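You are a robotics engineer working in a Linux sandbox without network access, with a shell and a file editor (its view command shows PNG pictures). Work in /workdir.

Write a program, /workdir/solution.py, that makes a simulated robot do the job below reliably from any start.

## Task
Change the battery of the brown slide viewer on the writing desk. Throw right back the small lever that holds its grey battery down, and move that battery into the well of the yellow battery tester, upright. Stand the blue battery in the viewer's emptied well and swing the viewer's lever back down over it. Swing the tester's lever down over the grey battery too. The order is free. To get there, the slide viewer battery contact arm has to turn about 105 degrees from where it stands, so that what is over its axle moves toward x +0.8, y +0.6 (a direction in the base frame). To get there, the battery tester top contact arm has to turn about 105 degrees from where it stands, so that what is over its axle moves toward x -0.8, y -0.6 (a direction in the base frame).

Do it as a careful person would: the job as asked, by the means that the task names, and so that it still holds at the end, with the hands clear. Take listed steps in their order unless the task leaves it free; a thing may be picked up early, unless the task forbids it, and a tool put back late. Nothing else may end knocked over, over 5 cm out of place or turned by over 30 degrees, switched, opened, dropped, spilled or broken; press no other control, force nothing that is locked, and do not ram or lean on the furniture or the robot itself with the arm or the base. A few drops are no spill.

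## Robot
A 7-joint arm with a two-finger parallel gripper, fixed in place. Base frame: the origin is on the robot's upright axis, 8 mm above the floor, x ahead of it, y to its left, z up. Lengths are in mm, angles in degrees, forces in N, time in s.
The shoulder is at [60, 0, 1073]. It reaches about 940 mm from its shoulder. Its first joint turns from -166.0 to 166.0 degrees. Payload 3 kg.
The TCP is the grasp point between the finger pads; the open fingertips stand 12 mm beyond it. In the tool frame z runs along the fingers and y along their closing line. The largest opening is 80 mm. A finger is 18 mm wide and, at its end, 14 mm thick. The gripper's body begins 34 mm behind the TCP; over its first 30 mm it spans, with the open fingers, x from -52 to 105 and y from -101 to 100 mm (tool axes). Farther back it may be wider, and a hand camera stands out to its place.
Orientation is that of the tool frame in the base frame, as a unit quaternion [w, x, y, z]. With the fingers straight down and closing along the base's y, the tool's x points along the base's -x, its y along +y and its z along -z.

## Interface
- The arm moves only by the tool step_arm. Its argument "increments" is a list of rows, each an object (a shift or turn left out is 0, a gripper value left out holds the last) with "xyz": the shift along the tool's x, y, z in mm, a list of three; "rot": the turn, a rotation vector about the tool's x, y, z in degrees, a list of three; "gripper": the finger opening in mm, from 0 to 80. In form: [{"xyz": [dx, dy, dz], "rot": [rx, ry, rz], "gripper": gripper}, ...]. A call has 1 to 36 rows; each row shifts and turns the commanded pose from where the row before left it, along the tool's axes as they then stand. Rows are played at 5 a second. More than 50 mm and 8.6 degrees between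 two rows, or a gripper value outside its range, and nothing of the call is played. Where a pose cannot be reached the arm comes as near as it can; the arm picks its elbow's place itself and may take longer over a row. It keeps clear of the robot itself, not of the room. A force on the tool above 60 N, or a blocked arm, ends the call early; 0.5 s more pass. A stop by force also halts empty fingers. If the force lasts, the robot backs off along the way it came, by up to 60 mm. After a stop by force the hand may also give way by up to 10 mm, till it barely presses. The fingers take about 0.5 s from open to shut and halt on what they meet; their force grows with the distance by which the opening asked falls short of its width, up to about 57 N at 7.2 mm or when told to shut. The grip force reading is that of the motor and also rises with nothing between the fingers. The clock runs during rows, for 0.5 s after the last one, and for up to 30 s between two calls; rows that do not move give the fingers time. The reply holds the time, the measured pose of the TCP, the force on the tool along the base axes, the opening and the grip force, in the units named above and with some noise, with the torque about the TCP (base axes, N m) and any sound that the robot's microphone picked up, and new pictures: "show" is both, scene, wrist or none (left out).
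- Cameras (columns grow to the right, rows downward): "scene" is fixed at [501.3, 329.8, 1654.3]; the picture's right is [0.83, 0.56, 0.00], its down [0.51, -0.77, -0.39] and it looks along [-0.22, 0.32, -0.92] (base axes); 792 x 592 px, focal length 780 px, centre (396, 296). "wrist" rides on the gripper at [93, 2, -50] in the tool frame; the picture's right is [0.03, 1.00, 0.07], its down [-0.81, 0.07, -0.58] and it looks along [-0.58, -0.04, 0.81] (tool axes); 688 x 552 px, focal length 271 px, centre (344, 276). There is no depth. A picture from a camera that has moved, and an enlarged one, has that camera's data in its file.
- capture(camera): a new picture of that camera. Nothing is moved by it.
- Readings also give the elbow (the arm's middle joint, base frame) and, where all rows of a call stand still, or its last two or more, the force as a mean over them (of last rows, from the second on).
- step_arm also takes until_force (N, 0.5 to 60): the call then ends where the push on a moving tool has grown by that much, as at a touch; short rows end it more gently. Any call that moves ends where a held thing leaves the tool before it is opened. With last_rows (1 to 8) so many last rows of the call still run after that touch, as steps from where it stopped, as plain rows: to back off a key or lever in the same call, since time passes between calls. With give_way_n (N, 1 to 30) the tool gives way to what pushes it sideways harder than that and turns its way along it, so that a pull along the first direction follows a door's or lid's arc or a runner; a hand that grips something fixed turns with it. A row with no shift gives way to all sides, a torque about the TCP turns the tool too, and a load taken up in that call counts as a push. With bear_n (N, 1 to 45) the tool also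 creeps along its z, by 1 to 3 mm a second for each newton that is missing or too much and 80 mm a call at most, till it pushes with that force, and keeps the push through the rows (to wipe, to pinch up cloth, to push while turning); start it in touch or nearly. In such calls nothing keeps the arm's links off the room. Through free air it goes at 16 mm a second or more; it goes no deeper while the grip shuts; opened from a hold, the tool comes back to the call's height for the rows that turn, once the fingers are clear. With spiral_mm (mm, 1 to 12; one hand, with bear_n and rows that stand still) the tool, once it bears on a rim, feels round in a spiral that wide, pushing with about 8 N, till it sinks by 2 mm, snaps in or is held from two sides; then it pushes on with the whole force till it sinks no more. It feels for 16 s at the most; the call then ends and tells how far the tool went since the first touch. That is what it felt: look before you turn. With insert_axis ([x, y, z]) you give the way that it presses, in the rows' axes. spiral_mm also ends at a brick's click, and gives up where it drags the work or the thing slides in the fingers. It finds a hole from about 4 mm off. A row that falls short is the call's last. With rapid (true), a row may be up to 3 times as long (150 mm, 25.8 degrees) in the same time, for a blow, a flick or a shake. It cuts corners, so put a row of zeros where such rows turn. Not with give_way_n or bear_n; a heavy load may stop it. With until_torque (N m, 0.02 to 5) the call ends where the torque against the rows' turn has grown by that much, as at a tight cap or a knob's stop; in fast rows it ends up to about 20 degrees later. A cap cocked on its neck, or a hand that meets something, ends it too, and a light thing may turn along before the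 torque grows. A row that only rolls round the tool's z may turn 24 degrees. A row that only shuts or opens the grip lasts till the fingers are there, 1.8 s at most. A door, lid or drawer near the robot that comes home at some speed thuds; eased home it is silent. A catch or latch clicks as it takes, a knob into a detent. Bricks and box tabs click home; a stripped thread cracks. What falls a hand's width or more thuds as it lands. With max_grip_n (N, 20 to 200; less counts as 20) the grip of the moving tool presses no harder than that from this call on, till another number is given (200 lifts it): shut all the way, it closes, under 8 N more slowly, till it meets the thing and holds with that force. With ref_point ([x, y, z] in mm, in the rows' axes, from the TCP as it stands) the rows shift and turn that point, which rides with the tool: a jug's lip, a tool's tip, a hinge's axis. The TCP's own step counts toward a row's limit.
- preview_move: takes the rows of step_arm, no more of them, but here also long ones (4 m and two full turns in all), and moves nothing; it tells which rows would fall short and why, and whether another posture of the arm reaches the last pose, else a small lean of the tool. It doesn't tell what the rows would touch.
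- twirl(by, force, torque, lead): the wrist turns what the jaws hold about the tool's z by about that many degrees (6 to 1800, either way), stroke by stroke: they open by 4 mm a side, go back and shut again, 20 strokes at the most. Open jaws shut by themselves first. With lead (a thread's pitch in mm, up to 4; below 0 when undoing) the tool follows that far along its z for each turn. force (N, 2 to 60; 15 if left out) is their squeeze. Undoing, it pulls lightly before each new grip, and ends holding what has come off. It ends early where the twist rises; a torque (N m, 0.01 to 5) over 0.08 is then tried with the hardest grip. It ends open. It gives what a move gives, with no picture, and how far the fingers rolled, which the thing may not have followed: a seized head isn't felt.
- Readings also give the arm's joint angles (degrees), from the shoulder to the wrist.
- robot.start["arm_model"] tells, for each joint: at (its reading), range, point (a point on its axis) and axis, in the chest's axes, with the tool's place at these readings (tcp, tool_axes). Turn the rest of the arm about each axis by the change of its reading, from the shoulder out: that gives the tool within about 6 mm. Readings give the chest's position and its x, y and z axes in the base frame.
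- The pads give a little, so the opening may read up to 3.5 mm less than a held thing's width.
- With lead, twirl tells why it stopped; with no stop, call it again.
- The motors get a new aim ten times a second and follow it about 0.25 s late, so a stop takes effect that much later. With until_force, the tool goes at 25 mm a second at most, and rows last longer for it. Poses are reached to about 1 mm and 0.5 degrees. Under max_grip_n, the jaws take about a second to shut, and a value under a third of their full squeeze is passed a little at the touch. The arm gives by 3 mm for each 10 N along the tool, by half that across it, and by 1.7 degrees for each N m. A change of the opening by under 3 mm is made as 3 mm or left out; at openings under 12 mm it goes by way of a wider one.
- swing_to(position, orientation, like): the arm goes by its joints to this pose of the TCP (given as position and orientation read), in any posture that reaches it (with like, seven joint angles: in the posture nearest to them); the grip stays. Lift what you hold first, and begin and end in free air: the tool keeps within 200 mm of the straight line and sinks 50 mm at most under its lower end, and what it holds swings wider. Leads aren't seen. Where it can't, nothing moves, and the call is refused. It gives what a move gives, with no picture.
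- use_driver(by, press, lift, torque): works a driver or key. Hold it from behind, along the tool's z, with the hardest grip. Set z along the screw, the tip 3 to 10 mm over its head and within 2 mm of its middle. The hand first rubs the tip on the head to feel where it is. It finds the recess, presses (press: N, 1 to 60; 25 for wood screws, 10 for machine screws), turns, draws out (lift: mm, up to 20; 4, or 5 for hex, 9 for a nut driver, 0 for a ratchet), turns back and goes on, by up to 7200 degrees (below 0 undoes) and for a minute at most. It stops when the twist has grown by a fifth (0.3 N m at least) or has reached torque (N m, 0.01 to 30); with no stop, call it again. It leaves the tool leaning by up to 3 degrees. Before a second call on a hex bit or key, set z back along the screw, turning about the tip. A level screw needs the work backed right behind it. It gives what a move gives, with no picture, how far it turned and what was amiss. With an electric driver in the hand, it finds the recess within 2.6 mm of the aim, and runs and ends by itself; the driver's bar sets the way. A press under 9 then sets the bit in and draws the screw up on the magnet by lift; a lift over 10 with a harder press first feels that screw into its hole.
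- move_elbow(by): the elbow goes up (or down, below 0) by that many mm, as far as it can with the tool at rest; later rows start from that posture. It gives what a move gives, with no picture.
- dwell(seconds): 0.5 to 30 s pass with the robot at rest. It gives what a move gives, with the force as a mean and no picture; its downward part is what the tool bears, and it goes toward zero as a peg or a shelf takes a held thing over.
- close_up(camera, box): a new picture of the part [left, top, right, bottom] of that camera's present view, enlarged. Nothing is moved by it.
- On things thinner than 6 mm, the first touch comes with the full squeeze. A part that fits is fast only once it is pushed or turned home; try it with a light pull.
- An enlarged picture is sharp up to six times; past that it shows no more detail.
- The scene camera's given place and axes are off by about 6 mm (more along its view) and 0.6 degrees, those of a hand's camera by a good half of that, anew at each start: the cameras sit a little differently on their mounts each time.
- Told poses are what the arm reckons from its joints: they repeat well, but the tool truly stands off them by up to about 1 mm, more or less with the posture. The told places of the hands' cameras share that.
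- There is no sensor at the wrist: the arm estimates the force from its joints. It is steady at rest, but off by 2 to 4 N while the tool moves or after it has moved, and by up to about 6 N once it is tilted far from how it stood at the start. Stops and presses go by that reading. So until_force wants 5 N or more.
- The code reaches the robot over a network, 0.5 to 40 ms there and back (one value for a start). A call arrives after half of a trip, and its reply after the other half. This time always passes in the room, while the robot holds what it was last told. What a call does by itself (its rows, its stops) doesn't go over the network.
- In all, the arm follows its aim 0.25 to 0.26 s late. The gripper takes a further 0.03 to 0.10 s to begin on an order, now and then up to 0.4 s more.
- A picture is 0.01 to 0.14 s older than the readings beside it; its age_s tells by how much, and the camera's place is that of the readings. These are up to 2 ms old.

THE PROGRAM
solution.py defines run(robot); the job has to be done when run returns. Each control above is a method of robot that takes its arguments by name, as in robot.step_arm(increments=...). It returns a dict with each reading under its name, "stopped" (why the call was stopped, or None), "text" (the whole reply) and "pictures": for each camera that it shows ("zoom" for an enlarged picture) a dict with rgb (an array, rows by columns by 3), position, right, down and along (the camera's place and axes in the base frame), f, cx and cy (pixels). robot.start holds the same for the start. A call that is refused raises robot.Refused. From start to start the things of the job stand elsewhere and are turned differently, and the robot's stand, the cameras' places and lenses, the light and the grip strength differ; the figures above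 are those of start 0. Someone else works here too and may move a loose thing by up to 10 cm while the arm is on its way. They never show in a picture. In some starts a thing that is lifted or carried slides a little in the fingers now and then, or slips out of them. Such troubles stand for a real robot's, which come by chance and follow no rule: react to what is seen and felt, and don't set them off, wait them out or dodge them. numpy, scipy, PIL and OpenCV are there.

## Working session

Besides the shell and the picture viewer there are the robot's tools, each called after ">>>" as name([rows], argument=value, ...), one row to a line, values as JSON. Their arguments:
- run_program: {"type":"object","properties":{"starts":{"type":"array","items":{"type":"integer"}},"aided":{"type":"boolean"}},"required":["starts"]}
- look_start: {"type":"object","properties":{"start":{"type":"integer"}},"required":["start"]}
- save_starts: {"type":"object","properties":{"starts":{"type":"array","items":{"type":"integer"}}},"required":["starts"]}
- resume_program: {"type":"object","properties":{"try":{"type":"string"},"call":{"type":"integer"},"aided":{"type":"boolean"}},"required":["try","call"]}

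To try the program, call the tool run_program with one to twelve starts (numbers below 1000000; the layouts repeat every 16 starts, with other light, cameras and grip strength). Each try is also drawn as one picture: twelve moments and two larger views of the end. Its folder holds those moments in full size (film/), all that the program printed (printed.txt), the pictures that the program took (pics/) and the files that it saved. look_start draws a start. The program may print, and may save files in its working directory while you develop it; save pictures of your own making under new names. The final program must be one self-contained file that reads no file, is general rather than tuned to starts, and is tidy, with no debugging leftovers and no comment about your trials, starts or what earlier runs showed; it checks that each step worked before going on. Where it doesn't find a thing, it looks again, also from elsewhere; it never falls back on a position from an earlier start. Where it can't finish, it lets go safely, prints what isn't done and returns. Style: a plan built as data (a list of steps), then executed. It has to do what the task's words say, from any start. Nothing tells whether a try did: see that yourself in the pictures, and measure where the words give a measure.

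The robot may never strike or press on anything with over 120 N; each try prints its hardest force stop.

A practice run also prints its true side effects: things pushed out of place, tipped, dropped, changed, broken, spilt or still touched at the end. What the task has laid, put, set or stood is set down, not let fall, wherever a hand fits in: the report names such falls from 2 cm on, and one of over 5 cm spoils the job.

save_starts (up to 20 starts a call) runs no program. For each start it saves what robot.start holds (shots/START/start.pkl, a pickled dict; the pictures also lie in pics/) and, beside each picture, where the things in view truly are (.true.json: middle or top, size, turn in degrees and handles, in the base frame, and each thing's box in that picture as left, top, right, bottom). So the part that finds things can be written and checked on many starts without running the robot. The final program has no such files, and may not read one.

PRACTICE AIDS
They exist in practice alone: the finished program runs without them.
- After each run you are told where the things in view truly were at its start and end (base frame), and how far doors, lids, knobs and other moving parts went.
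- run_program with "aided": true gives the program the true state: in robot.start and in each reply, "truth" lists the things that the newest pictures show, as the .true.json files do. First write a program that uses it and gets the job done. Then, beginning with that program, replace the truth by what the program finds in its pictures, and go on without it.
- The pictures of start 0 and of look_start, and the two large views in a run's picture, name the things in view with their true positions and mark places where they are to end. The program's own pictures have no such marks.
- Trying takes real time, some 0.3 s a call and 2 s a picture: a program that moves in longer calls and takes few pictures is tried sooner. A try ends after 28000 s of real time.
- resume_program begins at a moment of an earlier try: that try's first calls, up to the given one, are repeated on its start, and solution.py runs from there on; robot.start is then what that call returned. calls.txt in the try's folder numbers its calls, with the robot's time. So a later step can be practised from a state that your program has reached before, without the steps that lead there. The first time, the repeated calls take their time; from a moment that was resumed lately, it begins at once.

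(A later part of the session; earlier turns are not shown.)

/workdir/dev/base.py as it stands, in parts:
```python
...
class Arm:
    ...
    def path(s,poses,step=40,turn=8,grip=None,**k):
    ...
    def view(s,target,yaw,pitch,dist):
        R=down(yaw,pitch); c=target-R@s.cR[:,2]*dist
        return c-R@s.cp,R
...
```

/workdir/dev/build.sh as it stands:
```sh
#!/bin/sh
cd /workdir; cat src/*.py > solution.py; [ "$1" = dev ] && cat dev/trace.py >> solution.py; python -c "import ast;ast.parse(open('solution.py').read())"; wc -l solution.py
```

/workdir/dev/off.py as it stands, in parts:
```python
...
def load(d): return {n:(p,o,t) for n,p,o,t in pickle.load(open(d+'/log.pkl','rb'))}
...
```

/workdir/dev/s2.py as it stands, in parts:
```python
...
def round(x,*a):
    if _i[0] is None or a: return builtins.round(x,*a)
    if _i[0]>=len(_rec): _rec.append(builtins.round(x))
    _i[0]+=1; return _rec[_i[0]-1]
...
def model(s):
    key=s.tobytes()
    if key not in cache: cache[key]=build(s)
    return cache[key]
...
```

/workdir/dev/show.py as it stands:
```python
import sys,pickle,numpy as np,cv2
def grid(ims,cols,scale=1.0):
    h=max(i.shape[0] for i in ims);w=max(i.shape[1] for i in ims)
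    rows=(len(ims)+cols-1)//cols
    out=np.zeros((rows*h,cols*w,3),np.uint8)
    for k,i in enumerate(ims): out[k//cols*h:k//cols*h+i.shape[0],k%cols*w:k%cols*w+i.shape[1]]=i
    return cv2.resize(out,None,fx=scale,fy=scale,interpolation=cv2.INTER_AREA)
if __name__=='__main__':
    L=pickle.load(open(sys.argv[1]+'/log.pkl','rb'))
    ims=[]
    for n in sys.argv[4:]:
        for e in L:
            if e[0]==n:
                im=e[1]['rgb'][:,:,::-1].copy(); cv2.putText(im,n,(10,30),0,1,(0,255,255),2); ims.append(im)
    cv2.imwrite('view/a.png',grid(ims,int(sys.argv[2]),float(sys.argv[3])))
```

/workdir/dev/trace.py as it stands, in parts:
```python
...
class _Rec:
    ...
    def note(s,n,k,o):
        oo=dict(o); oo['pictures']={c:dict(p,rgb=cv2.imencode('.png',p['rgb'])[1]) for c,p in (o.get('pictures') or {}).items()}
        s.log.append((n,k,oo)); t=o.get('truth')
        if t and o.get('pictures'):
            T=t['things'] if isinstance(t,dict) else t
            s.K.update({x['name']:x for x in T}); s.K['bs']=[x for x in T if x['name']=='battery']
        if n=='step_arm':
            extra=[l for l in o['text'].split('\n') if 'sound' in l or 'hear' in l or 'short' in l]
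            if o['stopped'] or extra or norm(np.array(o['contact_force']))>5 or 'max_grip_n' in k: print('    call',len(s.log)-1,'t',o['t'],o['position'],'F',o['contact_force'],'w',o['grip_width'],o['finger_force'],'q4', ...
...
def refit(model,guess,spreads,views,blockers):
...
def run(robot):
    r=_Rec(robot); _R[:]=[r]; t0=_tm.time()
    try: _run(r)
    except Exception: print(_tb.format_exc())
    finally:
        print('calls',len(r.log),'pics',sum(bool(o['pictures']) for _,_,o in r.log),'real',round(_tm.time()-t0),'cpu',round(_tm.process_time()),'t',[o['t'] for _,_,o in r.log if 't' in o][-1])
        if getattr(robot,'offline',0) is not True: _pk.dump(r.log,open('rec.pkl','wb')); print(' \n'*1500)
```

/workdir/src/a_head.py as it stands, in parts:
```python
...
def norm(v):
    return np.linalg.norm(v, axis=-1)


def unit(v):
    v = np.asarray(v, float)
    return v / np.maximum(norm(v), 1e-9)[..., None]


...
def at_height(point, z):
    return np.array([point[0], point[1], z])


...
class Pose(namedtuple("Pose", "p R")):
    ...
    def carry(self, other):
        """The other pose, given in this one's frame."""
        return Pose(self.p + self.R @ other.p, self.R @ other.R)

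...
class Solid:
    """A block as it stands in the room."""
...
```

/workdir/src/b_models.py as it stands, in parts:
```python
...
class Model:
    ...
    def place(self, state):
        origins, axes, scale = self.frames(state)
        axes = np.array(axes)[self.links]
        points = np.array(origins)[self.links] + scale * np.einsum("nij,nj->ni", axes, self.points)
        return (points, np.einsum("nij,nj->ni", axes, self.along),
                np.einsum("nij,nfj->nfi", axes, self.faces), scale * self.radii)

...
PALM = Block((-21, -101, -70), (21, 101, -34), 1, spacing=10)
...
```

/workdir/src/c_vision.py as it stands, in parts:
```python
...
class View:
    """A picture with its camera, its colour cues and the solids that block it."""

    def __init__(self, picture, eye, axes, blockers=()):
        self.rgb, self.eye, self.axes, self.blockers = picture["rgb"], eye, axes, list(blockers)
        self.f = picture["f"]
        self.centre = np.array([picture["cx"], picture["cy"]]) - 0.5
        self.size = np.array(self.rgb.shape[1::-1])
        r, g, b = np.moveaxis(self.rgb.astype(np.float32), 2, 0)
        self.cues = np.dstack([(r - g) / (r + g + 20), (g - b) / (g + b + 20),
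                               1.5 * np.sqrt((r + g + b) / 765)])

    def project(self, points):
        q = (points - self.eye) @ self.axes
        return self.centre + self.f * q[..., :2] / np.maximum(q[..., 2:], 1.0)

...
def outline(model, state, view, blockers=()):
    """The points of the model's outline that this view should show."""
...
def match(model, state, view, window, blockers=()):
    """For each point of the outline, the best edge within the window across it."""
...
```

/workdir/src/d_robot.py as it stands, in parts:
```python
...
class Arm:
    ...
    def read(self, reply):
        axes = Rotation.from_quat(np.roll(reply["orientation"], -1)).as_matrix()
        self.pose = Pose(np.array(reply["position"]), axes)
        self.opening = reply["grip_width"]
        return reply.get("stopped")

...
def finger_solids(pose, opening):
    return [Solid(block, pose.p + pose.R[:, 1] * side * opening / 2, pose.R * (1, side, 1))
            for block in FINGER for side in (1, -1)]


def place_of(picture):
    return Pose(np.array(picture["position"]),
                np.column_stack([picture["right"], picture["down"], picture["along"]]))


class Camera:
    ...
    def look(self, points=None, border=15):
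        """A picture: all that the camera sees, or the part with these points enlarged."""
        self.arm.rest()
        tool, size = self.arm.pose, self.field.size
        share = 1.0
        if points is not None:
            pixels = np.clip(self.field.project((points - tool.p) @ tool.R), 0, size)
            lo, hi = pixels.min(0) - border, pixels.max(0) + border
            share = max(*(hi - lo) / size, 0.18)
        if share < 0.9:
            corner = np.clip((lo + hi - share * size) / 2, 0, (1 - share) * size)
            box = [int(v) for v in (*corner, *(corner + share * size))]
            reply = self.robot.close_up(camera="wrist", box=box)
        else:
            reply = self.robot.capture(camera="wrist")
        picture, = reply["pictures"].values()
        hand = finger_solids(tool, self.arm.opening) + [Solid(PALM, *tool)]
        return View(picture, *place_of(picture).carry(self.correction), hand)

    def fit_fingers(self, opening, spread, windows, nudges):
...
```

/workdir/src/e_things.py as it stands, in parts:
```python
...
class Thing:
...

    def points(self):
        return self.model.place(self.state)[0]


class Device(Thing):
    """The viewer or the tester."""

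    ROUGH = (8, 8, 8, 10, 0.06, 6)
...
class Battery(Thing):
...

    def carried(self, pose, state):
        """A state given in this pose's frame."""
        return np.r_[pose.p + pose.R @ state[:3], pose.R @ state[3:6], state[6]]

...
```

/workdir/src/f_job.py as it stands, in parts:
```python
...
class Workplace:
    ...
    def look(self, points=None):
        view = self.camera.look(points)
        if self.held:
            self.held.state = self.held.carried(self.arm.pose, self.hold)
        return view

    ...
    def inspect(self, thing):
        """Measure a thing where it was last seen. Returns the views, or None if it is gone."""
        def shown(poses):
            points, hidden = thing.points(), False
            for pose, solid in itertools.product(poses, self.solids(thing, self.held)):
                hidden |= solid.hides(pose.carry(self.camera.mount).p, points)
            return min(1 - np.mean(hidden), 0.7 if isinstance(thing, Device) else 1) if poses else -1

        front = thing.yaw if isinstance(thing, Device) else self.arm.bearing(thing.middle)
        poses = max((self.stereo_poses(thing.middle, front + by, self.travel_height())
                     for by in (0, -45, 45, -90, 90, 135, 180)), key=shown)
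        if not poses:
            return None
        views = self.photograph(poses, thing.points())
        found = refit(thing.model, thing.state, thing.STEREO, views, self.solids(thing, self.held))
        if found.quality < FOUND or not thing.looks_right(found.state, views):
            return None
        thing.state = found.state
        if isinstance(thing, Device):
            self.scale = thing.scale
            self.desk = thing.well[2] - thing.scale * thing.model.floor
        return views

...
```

```bash
cd /workdir && cat > dev/replay.py <<'E'
import sys,pickle,glob,io,contextlib; sys.path.insert(0,'dev')
from show import grid
exec(''.join(open(f).read() for f in sorted(glob.glob('src/*.py')))+open('dev/trace.py').read())
class End(BaseException): pass
def dec(o): return dict(o,pictures={c:dict(p,rgb=cv2.imdecode(p['rgb'],1)) for c,p in o['pictures'].items()})
class Fake:
    offline=True
    class Refused(Exception): pass
    def __init__(s,d,upto=10**9): s.L=pickle.load(open(d+'/rec.pkl','rb')); s.i=0; s.start=dec(s.L[0][2]); s.upto=upto
    def __getattr__(s,n):
        def f(**k):
            same=lambda a,b:a==b or {a,b}=={'capture','close_up'}
            if s.i+1>=min(len(s.L),s.upto+1): raise End
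            if not same(s.L[s.i+1][0],n): print('diverged at',s.i+1,n,s.L[s.i+1][0]); raise End
            s.i+=1; return dec(s.L[s.i][2])
        return f
def draw(model,state,v,win=.7,blockers=(),txt=''):
    im=v.rgb[:,:,::-1].copy(); l=outline(model,state,v,blockers); m=match(model,state,v,win,blockers)
    for a in v.project(l.points): cv2.circle(im,tuple(np.int32(a*16)),30,(255,255,0),-1,cv2.LINE_AA,4)
    for a in v.project(v.eye+m.rays*100): cv2.circle(im,tuple(np.int32(a*16)),22,(255,0,255),-1,cv2.LINE_AA,4)
    cv2.putText(im,txt,(10,30),0,.9,(0,255,255),2)
    return im
def replay(d,upto=10**9):
    _FITS.clear()
    try: run(Fake(d,upto))
    except End: pass
E
cat > dev/c1.py <<'E'
exec(open('dev/replay.py').read())
F=[];_f=fit
def fit(m,g,s,V,*a,**k):
    f=_f(m,g,s,V,*a,**k); F.append((m,f,V)); print(f.state,round(f.quality,2)); return f
replay(sys.argv[1],12)
ims=[]
for G in (F[:9],F[9:18]):
    if G:
        m,f,V=max(G,key=lambda x:x[1].quality); ims+=[draw(m,f.state,v) for v in V]
cv2.imwrite('view/a.png',grid(ims,4,.7))
E
python dev/c1.py runs/008_start0
```

```text
STEP measure where the hand camera sits call 1
    call 2 t 1.1 [409.2, 251.3, 1071.9] F [0.5, 0.2, 0.3] w 33.6 0.1 q4 140.0  []
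[-4.6 -1.1  4.   0.   0.   0. ] 0.34
[-4.9 -1.3 -4.2  0.   0.   0. ] 0.13
[4.1 0.3 2.9 0.  0.  0. ] 0.0
[ 0.2 -5.   0.3  0.   0.   0. ] 0.0
[-5.7 -4.4 -3.2  0.   0.   0. ] 0.15
[ 1.8 -5.3  6.   0.   0.   0. ] 0.18
[-2.9  5.2  3.2  0.   0.   0. ] 0.33
[-4.   5.5 -5.4  0.   0.   0. ] 0.19
[ 5.4  2.6 -0.4  0.   0.   0. ] 0.67
    call 7 t 4.3 [409.2, 251.3, 1072.0] F [0.5, 0.2, 0.3] w 79.5 0.0 q4 140.0  []
[0. 0. 0. 0. 0. 0.] 0.0
[-0.8 -0.1 -0.6  0.   0.   0. ] 0.0
[0.8 0.1 0.6 0.  0.  0. ] 0.0
[ 0.  -1.   0.1  0.   0.   0. ] 0.0
[-0.8 -1.1 -0.5  0.   0.   0. ] 0.0
[ 0.9 -0.9  0.6  0.   0.   0. ] 0.0
[-0.   1.  -0.1  0.   0.   0. ] 0.0
[-0.9  0.9 -0.6  0.   0.   0. ] 0.0
[0.8 1.1 0.5 0.  0.  0. ] 0.0
Trying to measure where the hand camera sits: the fingers can't be made out in the picture
calls 13 pics 6 real 0 cpu 1 t 7.6
```

View /workdir/view/a.png

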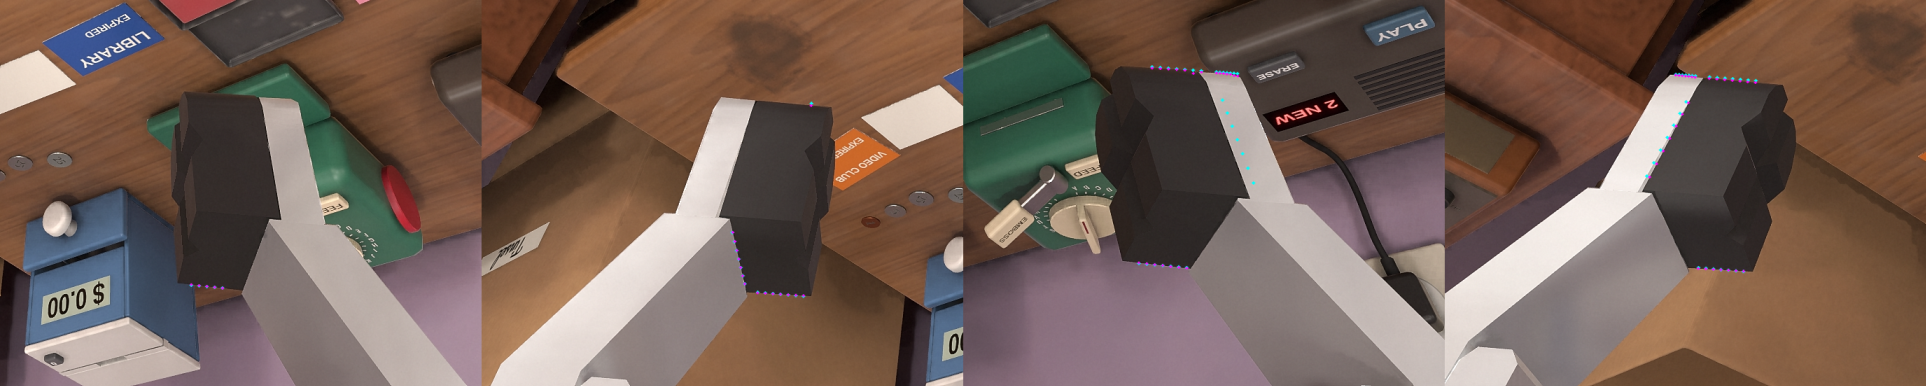

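```bash
cd /workdir && python - <<'E'
s=open('src/d_robot.py').read()
s=s.replace('''        hand = finger_solids(tool, self.arm.opening) + [Solid(PALM, *tool)]
        return View(picture, *place_of(picture).carry(self.correction), hand)
''','''        return View(picture, *place_of(picture).carry(self.correction))
''')
open('src/d_robot.py','w').write(s)
s=open('src/c_vision.py').read()
s=s.replace("def __init__(self, picture, eye, axes, blockers=()):","def __init__(self, picture, eye, axes):").replace("eye, axes, list(blockers)","eye, axes, []")
open('src/c_vision.py','w').write(s)
s=open('src/f_job.py').read()
s=s.replace('''        view = self.camera.look(points)
''','''        view = self.camera.look(points)
        view.blockers = finger_solids(self.arm.pose, self.arm.opening) + [Solid(PALM, *self.arm.pose)]
''')
open('src/f_job.py','w').write(s)
E
dev/build.sh dev
```

```text
1188 solution.py
```

>>> run_program(starts=[0], aided=true)

```text
start 0: the program ran to its end; ended at 263 s after 263 calls; force stops 0; side effects: none; picture: runs/009_start0/film.png
truly, at the start (base frame, mm): slide viewer battery contact arm middle [472.0, 648.0, 846.0], turned to 2.1 degrees (shut 0.0, open 110.0); battery middle [473.0, 649.0, 817.0], turned -55.0 degrees; battery tester well top [549.0, 535.0, 748.0], turned -53.0 degrees; television stand middle [-191.0, 1646.0, 280.0], turned -48.0 degrees; battery tester top contact arm middle [571.0, 551.0, 819.0], turned to 110.0 degrees (shut 0.0, open 110.0); battery middle [225.0, 739.0, 745.0], turned -47.0 degrees; slide viewer battery well top [473.0, 649.0, 793.0], turned -55.0 degrees; battery tester test button middle [499.0, 497.0, 750.0], slid to -0.0 (shut 0.0, open 3.0); battery tester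 middle [526.0, 518.0, 759.0], turned -53.0 degrees
truly, at the end (base frame, mm): slide viewer battery contact arm middle [477.0, 651.0, 846.0], turned to 1.7 degrees (shut 0.0, open 110.0); battery middle [548.0, 537.0, 772.0], turned -60.0 degrees; battery tester well top [549.0, 538.0, 748.0], turned -54.0 degrees; television stand middle [-191.0, 1646.0, 280.0], turned -48.0 degrees; battery tester top contact arm middle [548.0, 537.0, 800.0], turned to 1.6 degrees (shut 0.0, open 110.0); battery middle [477.0, 651.0, 817.0], turned -84.0 degrees; slide viewer battery well top [478.0, 652.0, 793.0], turned -56.0 degrees; battery tester test button middle [498.0, 501.0, 750.0], slid to -0.0 (shut 0.0, open 3.0); battery tester middle [525.0, 520.0, 759.0], turned -54.0 degrees
truly, parts that move: slide viewer battery contact arm turns from 0 (shut) to 110 (open) degrees: 2.1 at the start, 0.2 to 110 on the way, 1.7 at the end; battery tester top contact arm turns from 0 (shut) to 110 (open) degrees: 110 at the start, 0.4 to 110 on the way, 1.6 at the end; battery tester test button slides from 0 (shut) to 3 (open) mm: -0 at the start, -0 to -0 on the way, -0 at the end; slide viewer light button slides from 0 (shut) to 3 (open) mm: -0 at the start, -0 to -0 on the way, -0 at the end; adding machine zero button slides from 0 (shut) to 3 (open) mm: -0 at the start, -0 to -0 on the way, -0 at the end; adding machine two button slides from 0 (shut) to 3 (open) mm: -0 at the start, -0 to -0 on the way, -0 at the end; adding machine one button slides from 0 (shut) to 3 (open) mm: -0 at the start, -0 to -0 on the way, -0 at the end; adding machine three button slides from 0 (shut) to 3 (open) mm: -0 at the start, -0 to -0 on the way, -0 at the end
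```

```bash
cd /workdir && grep -v '^ *$' runs/009_start0/printed.txt | head -150
```

```text
STEP measure where the hand camera sits call 1
    call 2 t 1.1 [409.2, 251.3, 1071.9] F [0.5, 0.3, 0.3] w 33.6 0.1 q4 140.0  []
    call 7 t 4.3 [409.2, 251.3, 1072.0] F [0.5, 0.3, 0.2] w 79.5 0.0 q4 140.0  []
STEP find the tester and the viewer call 11
  0 inspect T q0.80 [550.  536.  747.4] yaw 36.6 k 0.963 ang 108.9 moved 6.4 err [ 1.4  0.2 -0.6 -0.4 -1.1]
STEP throw the viewer's lever back call 23
  1 inspect V q0.80 [473.5 649.  791.8] yaw 34.7 k 0.964 ang 2.5 moved 4.5 err [ 0.4 -0.3 -1.2 -0.3  0.4]
  stroke to 30 pitch 28
  2 track V q0.97 [473.6 649.1 791.8] yaw 34.7 k 0.964 ang 1.8 moved 0.2 err [ 0.5 -0.3 -1.2 -0.3 -0.3]
  3 track V q0.94 [473.3 648.9 791.8] yaw 34.6 k 0.964 ang 1.8 moved 0.3 err [ 0.2 -0.3 -1.2 -0.4 -0.3]
  4 track V q0.77 [473.2 649.1 791.8] yaw 34.9 k 0.964 ang 2.1 moved 0.2 err [ 0.2 -0.1 -1.2 -0.1  0. ]
  stroke to 30 pitch 28
    call 40 t 38.2 [458.8, 638.9, 847.8] F [-0.2, 0.2, 0.1] w 14.9 56.7 q4 96.0  []
    call 42 t 41.1 [463.6, 642.8, 864.4] F [0.4, -0.6, -0.8] w 31.9 0.0 q4 69.5  []
  5 track V q0.74 [473.4 649.7 792.1] yaw 34.8 k 0.964 ang 29.4 moved 0.7 err [-0.7  0.1 -0.9 -0.2  0.2]
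  stroke to 57 pitch 28
    call 47 t 45.6 [463.0, 642.7, 864.0] F [-0.7, 0.3, 1.1] w 15.0 57.2 q4 94.9  []
    call 49 t 48.5 [473.5, 650.1, 876.4] F [-0.8, -0.1, 0.1] w 32.1 0.0 q4 63.6  []
  6 track V q0.82 [473.7 649.9 791.9] yaw 34.9 k 0.964 ang 57.8 moved 0.5 err [-0.3  0.1 -1.1 -0.1  0.9]
  stroke to 85 pitch 31
    call 54 t 54.4 [473.0, 649.2, 874.7] F [0.0, 1.5, 2.4] w 14.9 57.0 q4 93.8  []
    call 56 t 57.4 [487.1, 659.7, 882.3] F [-0.5, -0.7, -1.4] w 32.0 0.0 q4 60.5  []
  7 track V q0.80 [475.3 650.3 791.8] yaw 34.8 k 0.964 ang 85.3 moved 1.7 err [ 0.4  0.1 -1.2 -0.2  0.4]
  stroke to 113 pitch 37
    call 61 t 62.1 [487.4, 658.5, 881.8] F [0.9, 2.0, 2.4] w 14.9 56.9 q4 92.1  []
    call 63 t 65.1 [502.1, 668.6, 879.5] F [-1.0, -0.1, -0.1] w 32.0 0.1 q4 62.8  []
  8 track V q0.67 [475.9 650.8 791.7] yaw 34.6 k 0.964 ang 109.0 moved 0.8 err [-0.2 -0.1 -1.3 -0.4 -1. ]
STEP move the grey battery into the tester call 66
  9 inspect T q0.82 [549.6 535.9 747.3] yaw 36.7 k 0.963 ang 108.8 moved 0.4 err [ 1.1  0.3 -0.7 -0.3 -1.2]
  10 inspect V q0.75 [475.5 650.7 792.4] yaw 34.7 k 0.961 ang 110.1 moved 0.7 err [-0.6  0.  -0.6 -0.3  0.1]
  11 find_battery B q0.82 [475.9 651.  791.9] tilt 0.0 moved 0.7 err [ 0.7 -0.5 -1.   0. ]
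  grip yaw 40 pitch 22 hold [17.  0. 42.] room 6.2
  12 track B q0.82 [476.2 651.2 791.9] tilt 0.0 moved 0.4 err [ 1.1 -0.6 -1.   0. ]
  13 track B q0.78 [476.2 651.2 792.1] tilt 0.0 moved 0.2 err [ 1.1 -0.6 -0.7  0. ]
  14 track B q0.80 [475.8 650.6 792.2] tilt 0.0 moved 0.7 err [ 0.4 -0.8 -0.7  0. ]
    call 89 t 87.9 [475.2, 651.1, 837.1] F [-0.2, 1.0, 1.0] w 12.3 56.8 q4 87.1  []
  15 track_hold B q0.82 [475.7 650.9 816.9] tilt 0.1 moved 0.1 err [ 0.5 -0.5 -0.9  0. ]
  16 track T q0.89 [550.4 535.9 747.3] yaw 36.5 k 0.963 ang 109.1 moved 0.8 err [ 1.7 -0.1 -0.7 -0.5 -0.9]
  17 track T q0.72 [549.6 535.7 747.1] yaw 36.5 k 0.963 ang 109.1 moved 0.9 err [ 0.9  0.2 -0.9 -0.5 -0.9]
  18 track_hold B q0.80 [550.3 535.4 802. ] tilt 0.2 moved 0.2 err [ 0.5  0.2 -0.8  0. ]
    call 103 t 104.2 [549.7, 535.8, 791.9] F [-1.1, 0.9, 2.5] w 12.3 57.6 q4 98.7 stopped in row 10: the force on the tool changed b []
  19 track_hold B q0.88 [549.9 535.7 747.2] tilt 0.2 moved 0.2 err [-0.2 -0.2 -0.6  0. ]
    call 106 t 106.3 [549.8, 535.8, 791.9] F [-1.0, 0.9, 2.3] w 28.3 0.1 q4 98.7  []
  20 inspect T q0.83 [549.6 535.7 747.6] yaw 36.7 k 0.961 ang 108.9 moved 0.6 err [ 0.9  0.2 -0.4 -0.3 -1.1]
  21 find_battery B q0.82 [549.6 535.6 747.6] tilt 0.0 moved 0.1 err [ 0.   0.7 -0.2  0. ]
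STEP stand the blue battery in the viewer call 114
  22 inspect V q0.82 [475.8 651.  792. ] yaw 34.8 k 0.963 ang 109.9 moved 0.5 err [-0.2  0.1 -1.  -0.2 -0.1]
  23 inspect B q0.78 [225.  740.5 720.3] tilt 1.7 moved 2.5 err [ 0.8  0.2 -0.5  0. ]
  grip yaw 70 pitch 24 hold [17.  -0.  42.1] room 12.2
  24 track B q0.75 [225.4 740.6 720.4] tilt 1.7 moved 0.5 err [ 1.  -0.1 -0.4  0. ]
  25 track B q0.78 [225.  740.  720.1] tilt 1.7 moved 0.8 err [ 0.2  0.1 -0.6  0. ]
  26 track B q0.79 [225.4 740.9 720.4] tilt 1.7 moved 1.0 err [ 1.2  0.  -0.4  0. ]
    call 136 t 135.7 [224.6, 738.1, 765.9] F [-0.4, 0.0, -0.4] w 12.2 57.2 q4 89.0  []
  27 track_hold B q0.75 [225.5 741.6 745.1] tilt 1.7 moved 0.6 err [ 2.   0.1 -0.7  0. ]
  28 track V q0.89 [476.2 651.2 792. ] yaw 34.9 k 0.963 ang 109.9 moved 0.5 err [ 0.3  0.1 -1.  -0.1 -0.1]
  29 track V q0.65 [475.8 651.2 792. ] yaw 34.8 k 0.963 ang 109.9 moved 0.4 err [-0.   0.3 -1.  -0.2 -0.1]
  30 track_hold B q0.72 [476.1 651.  847.4] tilt 0.4 moved 0.3 err [ 1.5  0.4 -1.4  1. ]
  31 track_hold B q0.92 [476.7 651.8 792.2] tilt 0.1 moved 0.1 err [ 1.8 -0.3 -1.6  1. ]
    call 154 t 155.7 [475.3, 650.7, 835.9] F [0.1, -0.2, 1.1] w 28.2 0.0 q4 86.7  []
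  32 inspect V q0.80 [475.3 650.7 792.8] yaw 34.8 k 0.959 ang 110.1 moved 1.1 err [-0.8  0.1 -0.2 -0.2  0.1]
  33 find_battery B q0.80 [474.7 650.6 792.4] tilt 0.0 moved 0.7 err [-0.4 -0.2 -0.5  0. ]
STEP swing the viewer's lever down call 162
  34 inspect V q0.79 [475.5 651.  792.2] yaw 34.8 k 0.961 ang 110.1 moved 0.8 err [-0.4  0.3 -0.8 -0.2  0.1]
  stroke to 82 pitch 9
  35 track V q0.86 [475.4 650.9 792.2] yaw 34.9 k 0.961 ang 110.5 moved 0.2 err [-0.6  0.3 -0.8 -0.1  0.5]
  36 track V q0.81 [475.8 650.8 792.1] yaw 34.8 k 0.961 ang 109.5 moved 0.4 err [-0.3 -0.  -0.9 -0.2 -0.5]
  37 track V q0.77 [475.5 650.8 792.1] yaw 34.7 k 0.961 ang 108.8 moved 0.3 err [-0.5  0.1 -0.9 -0.3 -1.2]
  stroke to 81 pitch 9
    call 179 t 176.6 [499.4, 667.2, 879.9] F [-1.7, -2.4, 3.3] w 14.9 56.5 q4 63.8  []
    call 181 t 179.7 [485.1, 657.5, 881.6] F [-0.1, 0.8, 0.8] w 32.0 0.1 q4 92.3  []
  38 track V q0.88 [476.2 651.9 792.2] yaw 34.6 k 0.961 ang 83.0 moved 1.3 err [-0.8  0.4 -0.8 -0.4  0.3]
  stroke to 55 pitch 3
    call 186 t 184.2 [488.6, 660.0, 880.9] F [0.4, -1.8, -1.3] w 14.8 57.4 q4 59.7  []
    call 188 t 187.3 [474.0, 650.1, 874.7] F [-0.6, 2.0, 1.5] w 32.0 0.1 q4 93.1  []
  39 track V q0.88 [477.4 652.1 792.1] yaw 34.2 k 0.961 ang 55.3 moved 1.2 err [-0.5  0.5 -0.9  0.2  0.8]
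  stroke to 27 pitch 0
    call 193 t 191.6 [477.4, 652.3, 875.2] F [-0.1, -0.8, 0.2] w 15.0 56.7 q4 61.3  []
    call 195 t 194.5 [466.2, 644.0, 862.6] F [-0.2, 0.9, 1.6] w 32.0 0.1 q4 93.7  []
  40 track V q0.77 [477.2 651.9 792. ] yaw 34.1 k 0.961 ang 26.2 moved 0.3 err [-0.7  0.4 -1.   0.1 -0.1]
  stroke to -1 pitch 0
    call 200 t 198.8 [467.2, 644.9, 862.1] F [0.7, -0.1, -1.2] w 14.9 56.8 q4 67.2  []
    call 202 t 201.7 [463.3, 641.3, 846.3] F [-0.7, 0.8, 1.2] w 31.9 0.0 q4 93.9  []
  41 track V q0.75 [477.9 651.8 791.9] yaw 34.2 k 0.961 ang 1.6 moved 0.8 err [-0.2 -0.1 -1.1  0.2 -0.1]
STEP swing the tester's lever down call 205
  42 inspect T q0.84 [549.7 535.7 747.1] yaw 36.7 k 0.963 ang 109.1 moved 0.5 err [ 1.   0.2 -0.9 -0.3 -0.9]
  stroke to 82 pitch 0
  43 track T q0.92 [549.7 535.7 746.9] yaw 36.6 k 0.963 ang 109.0 moved 0.2 err [ 1.   0.2 -1.1 -0.4 -1. ]
  44 track T q0.91 [549.4 535.7 746.7] yaw 36.6 k 0.963 ang 109.1 moved 0.4 err [ 0.8  0.3 -1.3 -0.4 -0.9]
  45 track T q0.92 [549.4 535.5 746.6] yaw 36.6 k 0.963 ang 109.3 moved 0.1 err [ 0.6  0.2 -1.4 -0.4 -0.7]
  stroke to 82 pitch 0
    call 223 t 220.4 [574.8, 553.4, 835.1] F [-0.2, -1.3, -0.4] w 14.6 57.1 q4 70.3  []
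    call 225 t 223.3 [559.3, 543.3, 836.6] F [-0.5, 1.4, 1.7] w 31.6 0.1 q4 100.8  []
  46 track T q0.92 [548.8 535.7 746.6] yaw 35.9 k 0.963 ang 81.9 moved 0.6 err [-0.3 -0.1 -1.4 -0.1 -0.5]
  stroke to 54 pitch 0
    call 230 t 227.7 [560.1, 544.5, 837.0] F [-0.1, 0.0, -0.8] w 14.6 56.4 q4 77.0  []
    call 232 t 230.6 [546.9, 534.3, 830.5] F [-0.2, -0.3, 1.8] w 31.6 0.0 q4 104.0  []
  47 track T q0.90 [549.3 536.3 746.8] yaw 35.6 k 0.963 ang 55.1 moved 0.8 err [ 0.4  0.1 -1.2 -0.4  0.3]
  stroke to 27 pitch 0
    call 237 t 234.9 [548.7, 535.9, 830.7] F [-0.4, -0.4, 0.9] w 14.6 56.8 q4 81.9  []
    call 239 t 237.8 [538.8, 529.0, 818.2] F [0.1, 1.0, 0.7] w 31.6 0.1 q4 105.9  []
  48 track T q0.84 [549.1 536.4 746.8] yaw 35.5 k 0.963 ang 27.0 moved 0.2 err [ 0.3  0.3 -1.2 -0.5 -0.1]
  stroke to -1 pitch 0
    call 244 t 242.2 [539.3, 530.2, 818.0] F [-1.3, -1.3, -1.6] w 14.4 57.0 q4 85.2  []
    call 246 t 245.6 [535.2, 527.2, 803.6] F [1.3, 1.0, 0.1] w 32.4 0.1 q4 105.7  []
  49 track T q0.85 [548.9 537.9 746.9] yaw 35.7 k 0.963 ang 1.5 moved 1.5 err [-0.1 -0.1 -1.1 -0.3 -0.1]
STEP check the tester call 249
  50 inspect T q0.74 [549.7 538.2 746.8] yaw 35.8 k 0.963 ang 1.9 moved 0.9 err [ 0.7 -0.2 -1.2 -0.2  0.3]
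  51 find_battery B q0.92 [548.9 537.7 746.2] tilt 0.0 moved 1.2 err [ 1.1  0.1 -1.6  0. ]
STEP check the viewer call 256
  52 inspect V q0.78 [478.2 652.  792.2] yaw 34.1 k 0.963 ang 2.2 moved 0.5 err [ 0.1 -0.1 -0.8  0.1  0.5]
  53 find_battery B q0.77 [476.9 651.5 791.9] tilt 0.0 moved 1.4 err [ 0.2  0.5 -0.8  0. ]
Done.
calls 264 pics 69 real 370 cpu 21 t 262.9
```

```bash
cd /workdir && python - <<'E'
s=open('src/e_things.py').read()
s=s.replace('''    def points(self):
        return self.model.place(self.state)[0]
''','''    def points(self):
        return self.model.place(self.state)[0]

    def at_rest(self):
        """The nearest state in which the thing can stay by itself."""
        return self.state
''')
s=s.replace('''    def carried(self, pose''','''    def at_rest(self):
        up = Z if self.up[2] > 0.9 else unit(at_height(self.up, 0))
        return np.r_[self.middle - up * norm(self.middle - self.foot), up, self.scale]

    def carried(self, pose''')
open('src/e_things.py','w').write(s)
s=open('src/f_job.py').read()
s=s.replace("found = refit(thing.model, thing.state, thing.STEREO,","found = refit(thing.model, thing.at_rest(), thing.STEREO,")
open('src/f_job.py','w').write(s)
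E
cat > dev/sum.py <<'E'
import sys,glob,re,numpy as np
for d in sorted(glob.glob(f'runs/{sys.argv[1]}_start*'),key=lambda d:int(d.split('start')[1])):
    L=[l.rstrip() for l in open(d+'/printed.txt') if l.strip()]
    Q={};E={}
    for l in L:
        m=re.match(r'\s+(\d+) (\w+) (\w) q([-\d.]+) .*err (.*)',l)
        if m:
            k=m[2][:7]+m[3]; Q[k]=min(Q.get(k,1),float(m[4]))
            if m[5].startswith('[') and float(m[4])>.45:
                e=np.array(m[5].strip('[]').split(),float); E[m[3]]=np.maximum(E.get(m[3],0),abs(e))
    print(d,L[-2][:60] if len(L)>1 else '',L[-1][:70]); print('    ',' '.join(f'{k} {v}' for k,v in Q.items() if v<.62),'|',' '.join(f'{k}{v.tolist()}' for k,v in E.items()).replace(', ',','))
    for l in L:
        if l.startswith('Trying') or 'Error' in l or 'left the tool' in l or 'sound' in l: print('     ',l[:170])
E
dev/build.sh dev
```

```text
1196 solution.py
```

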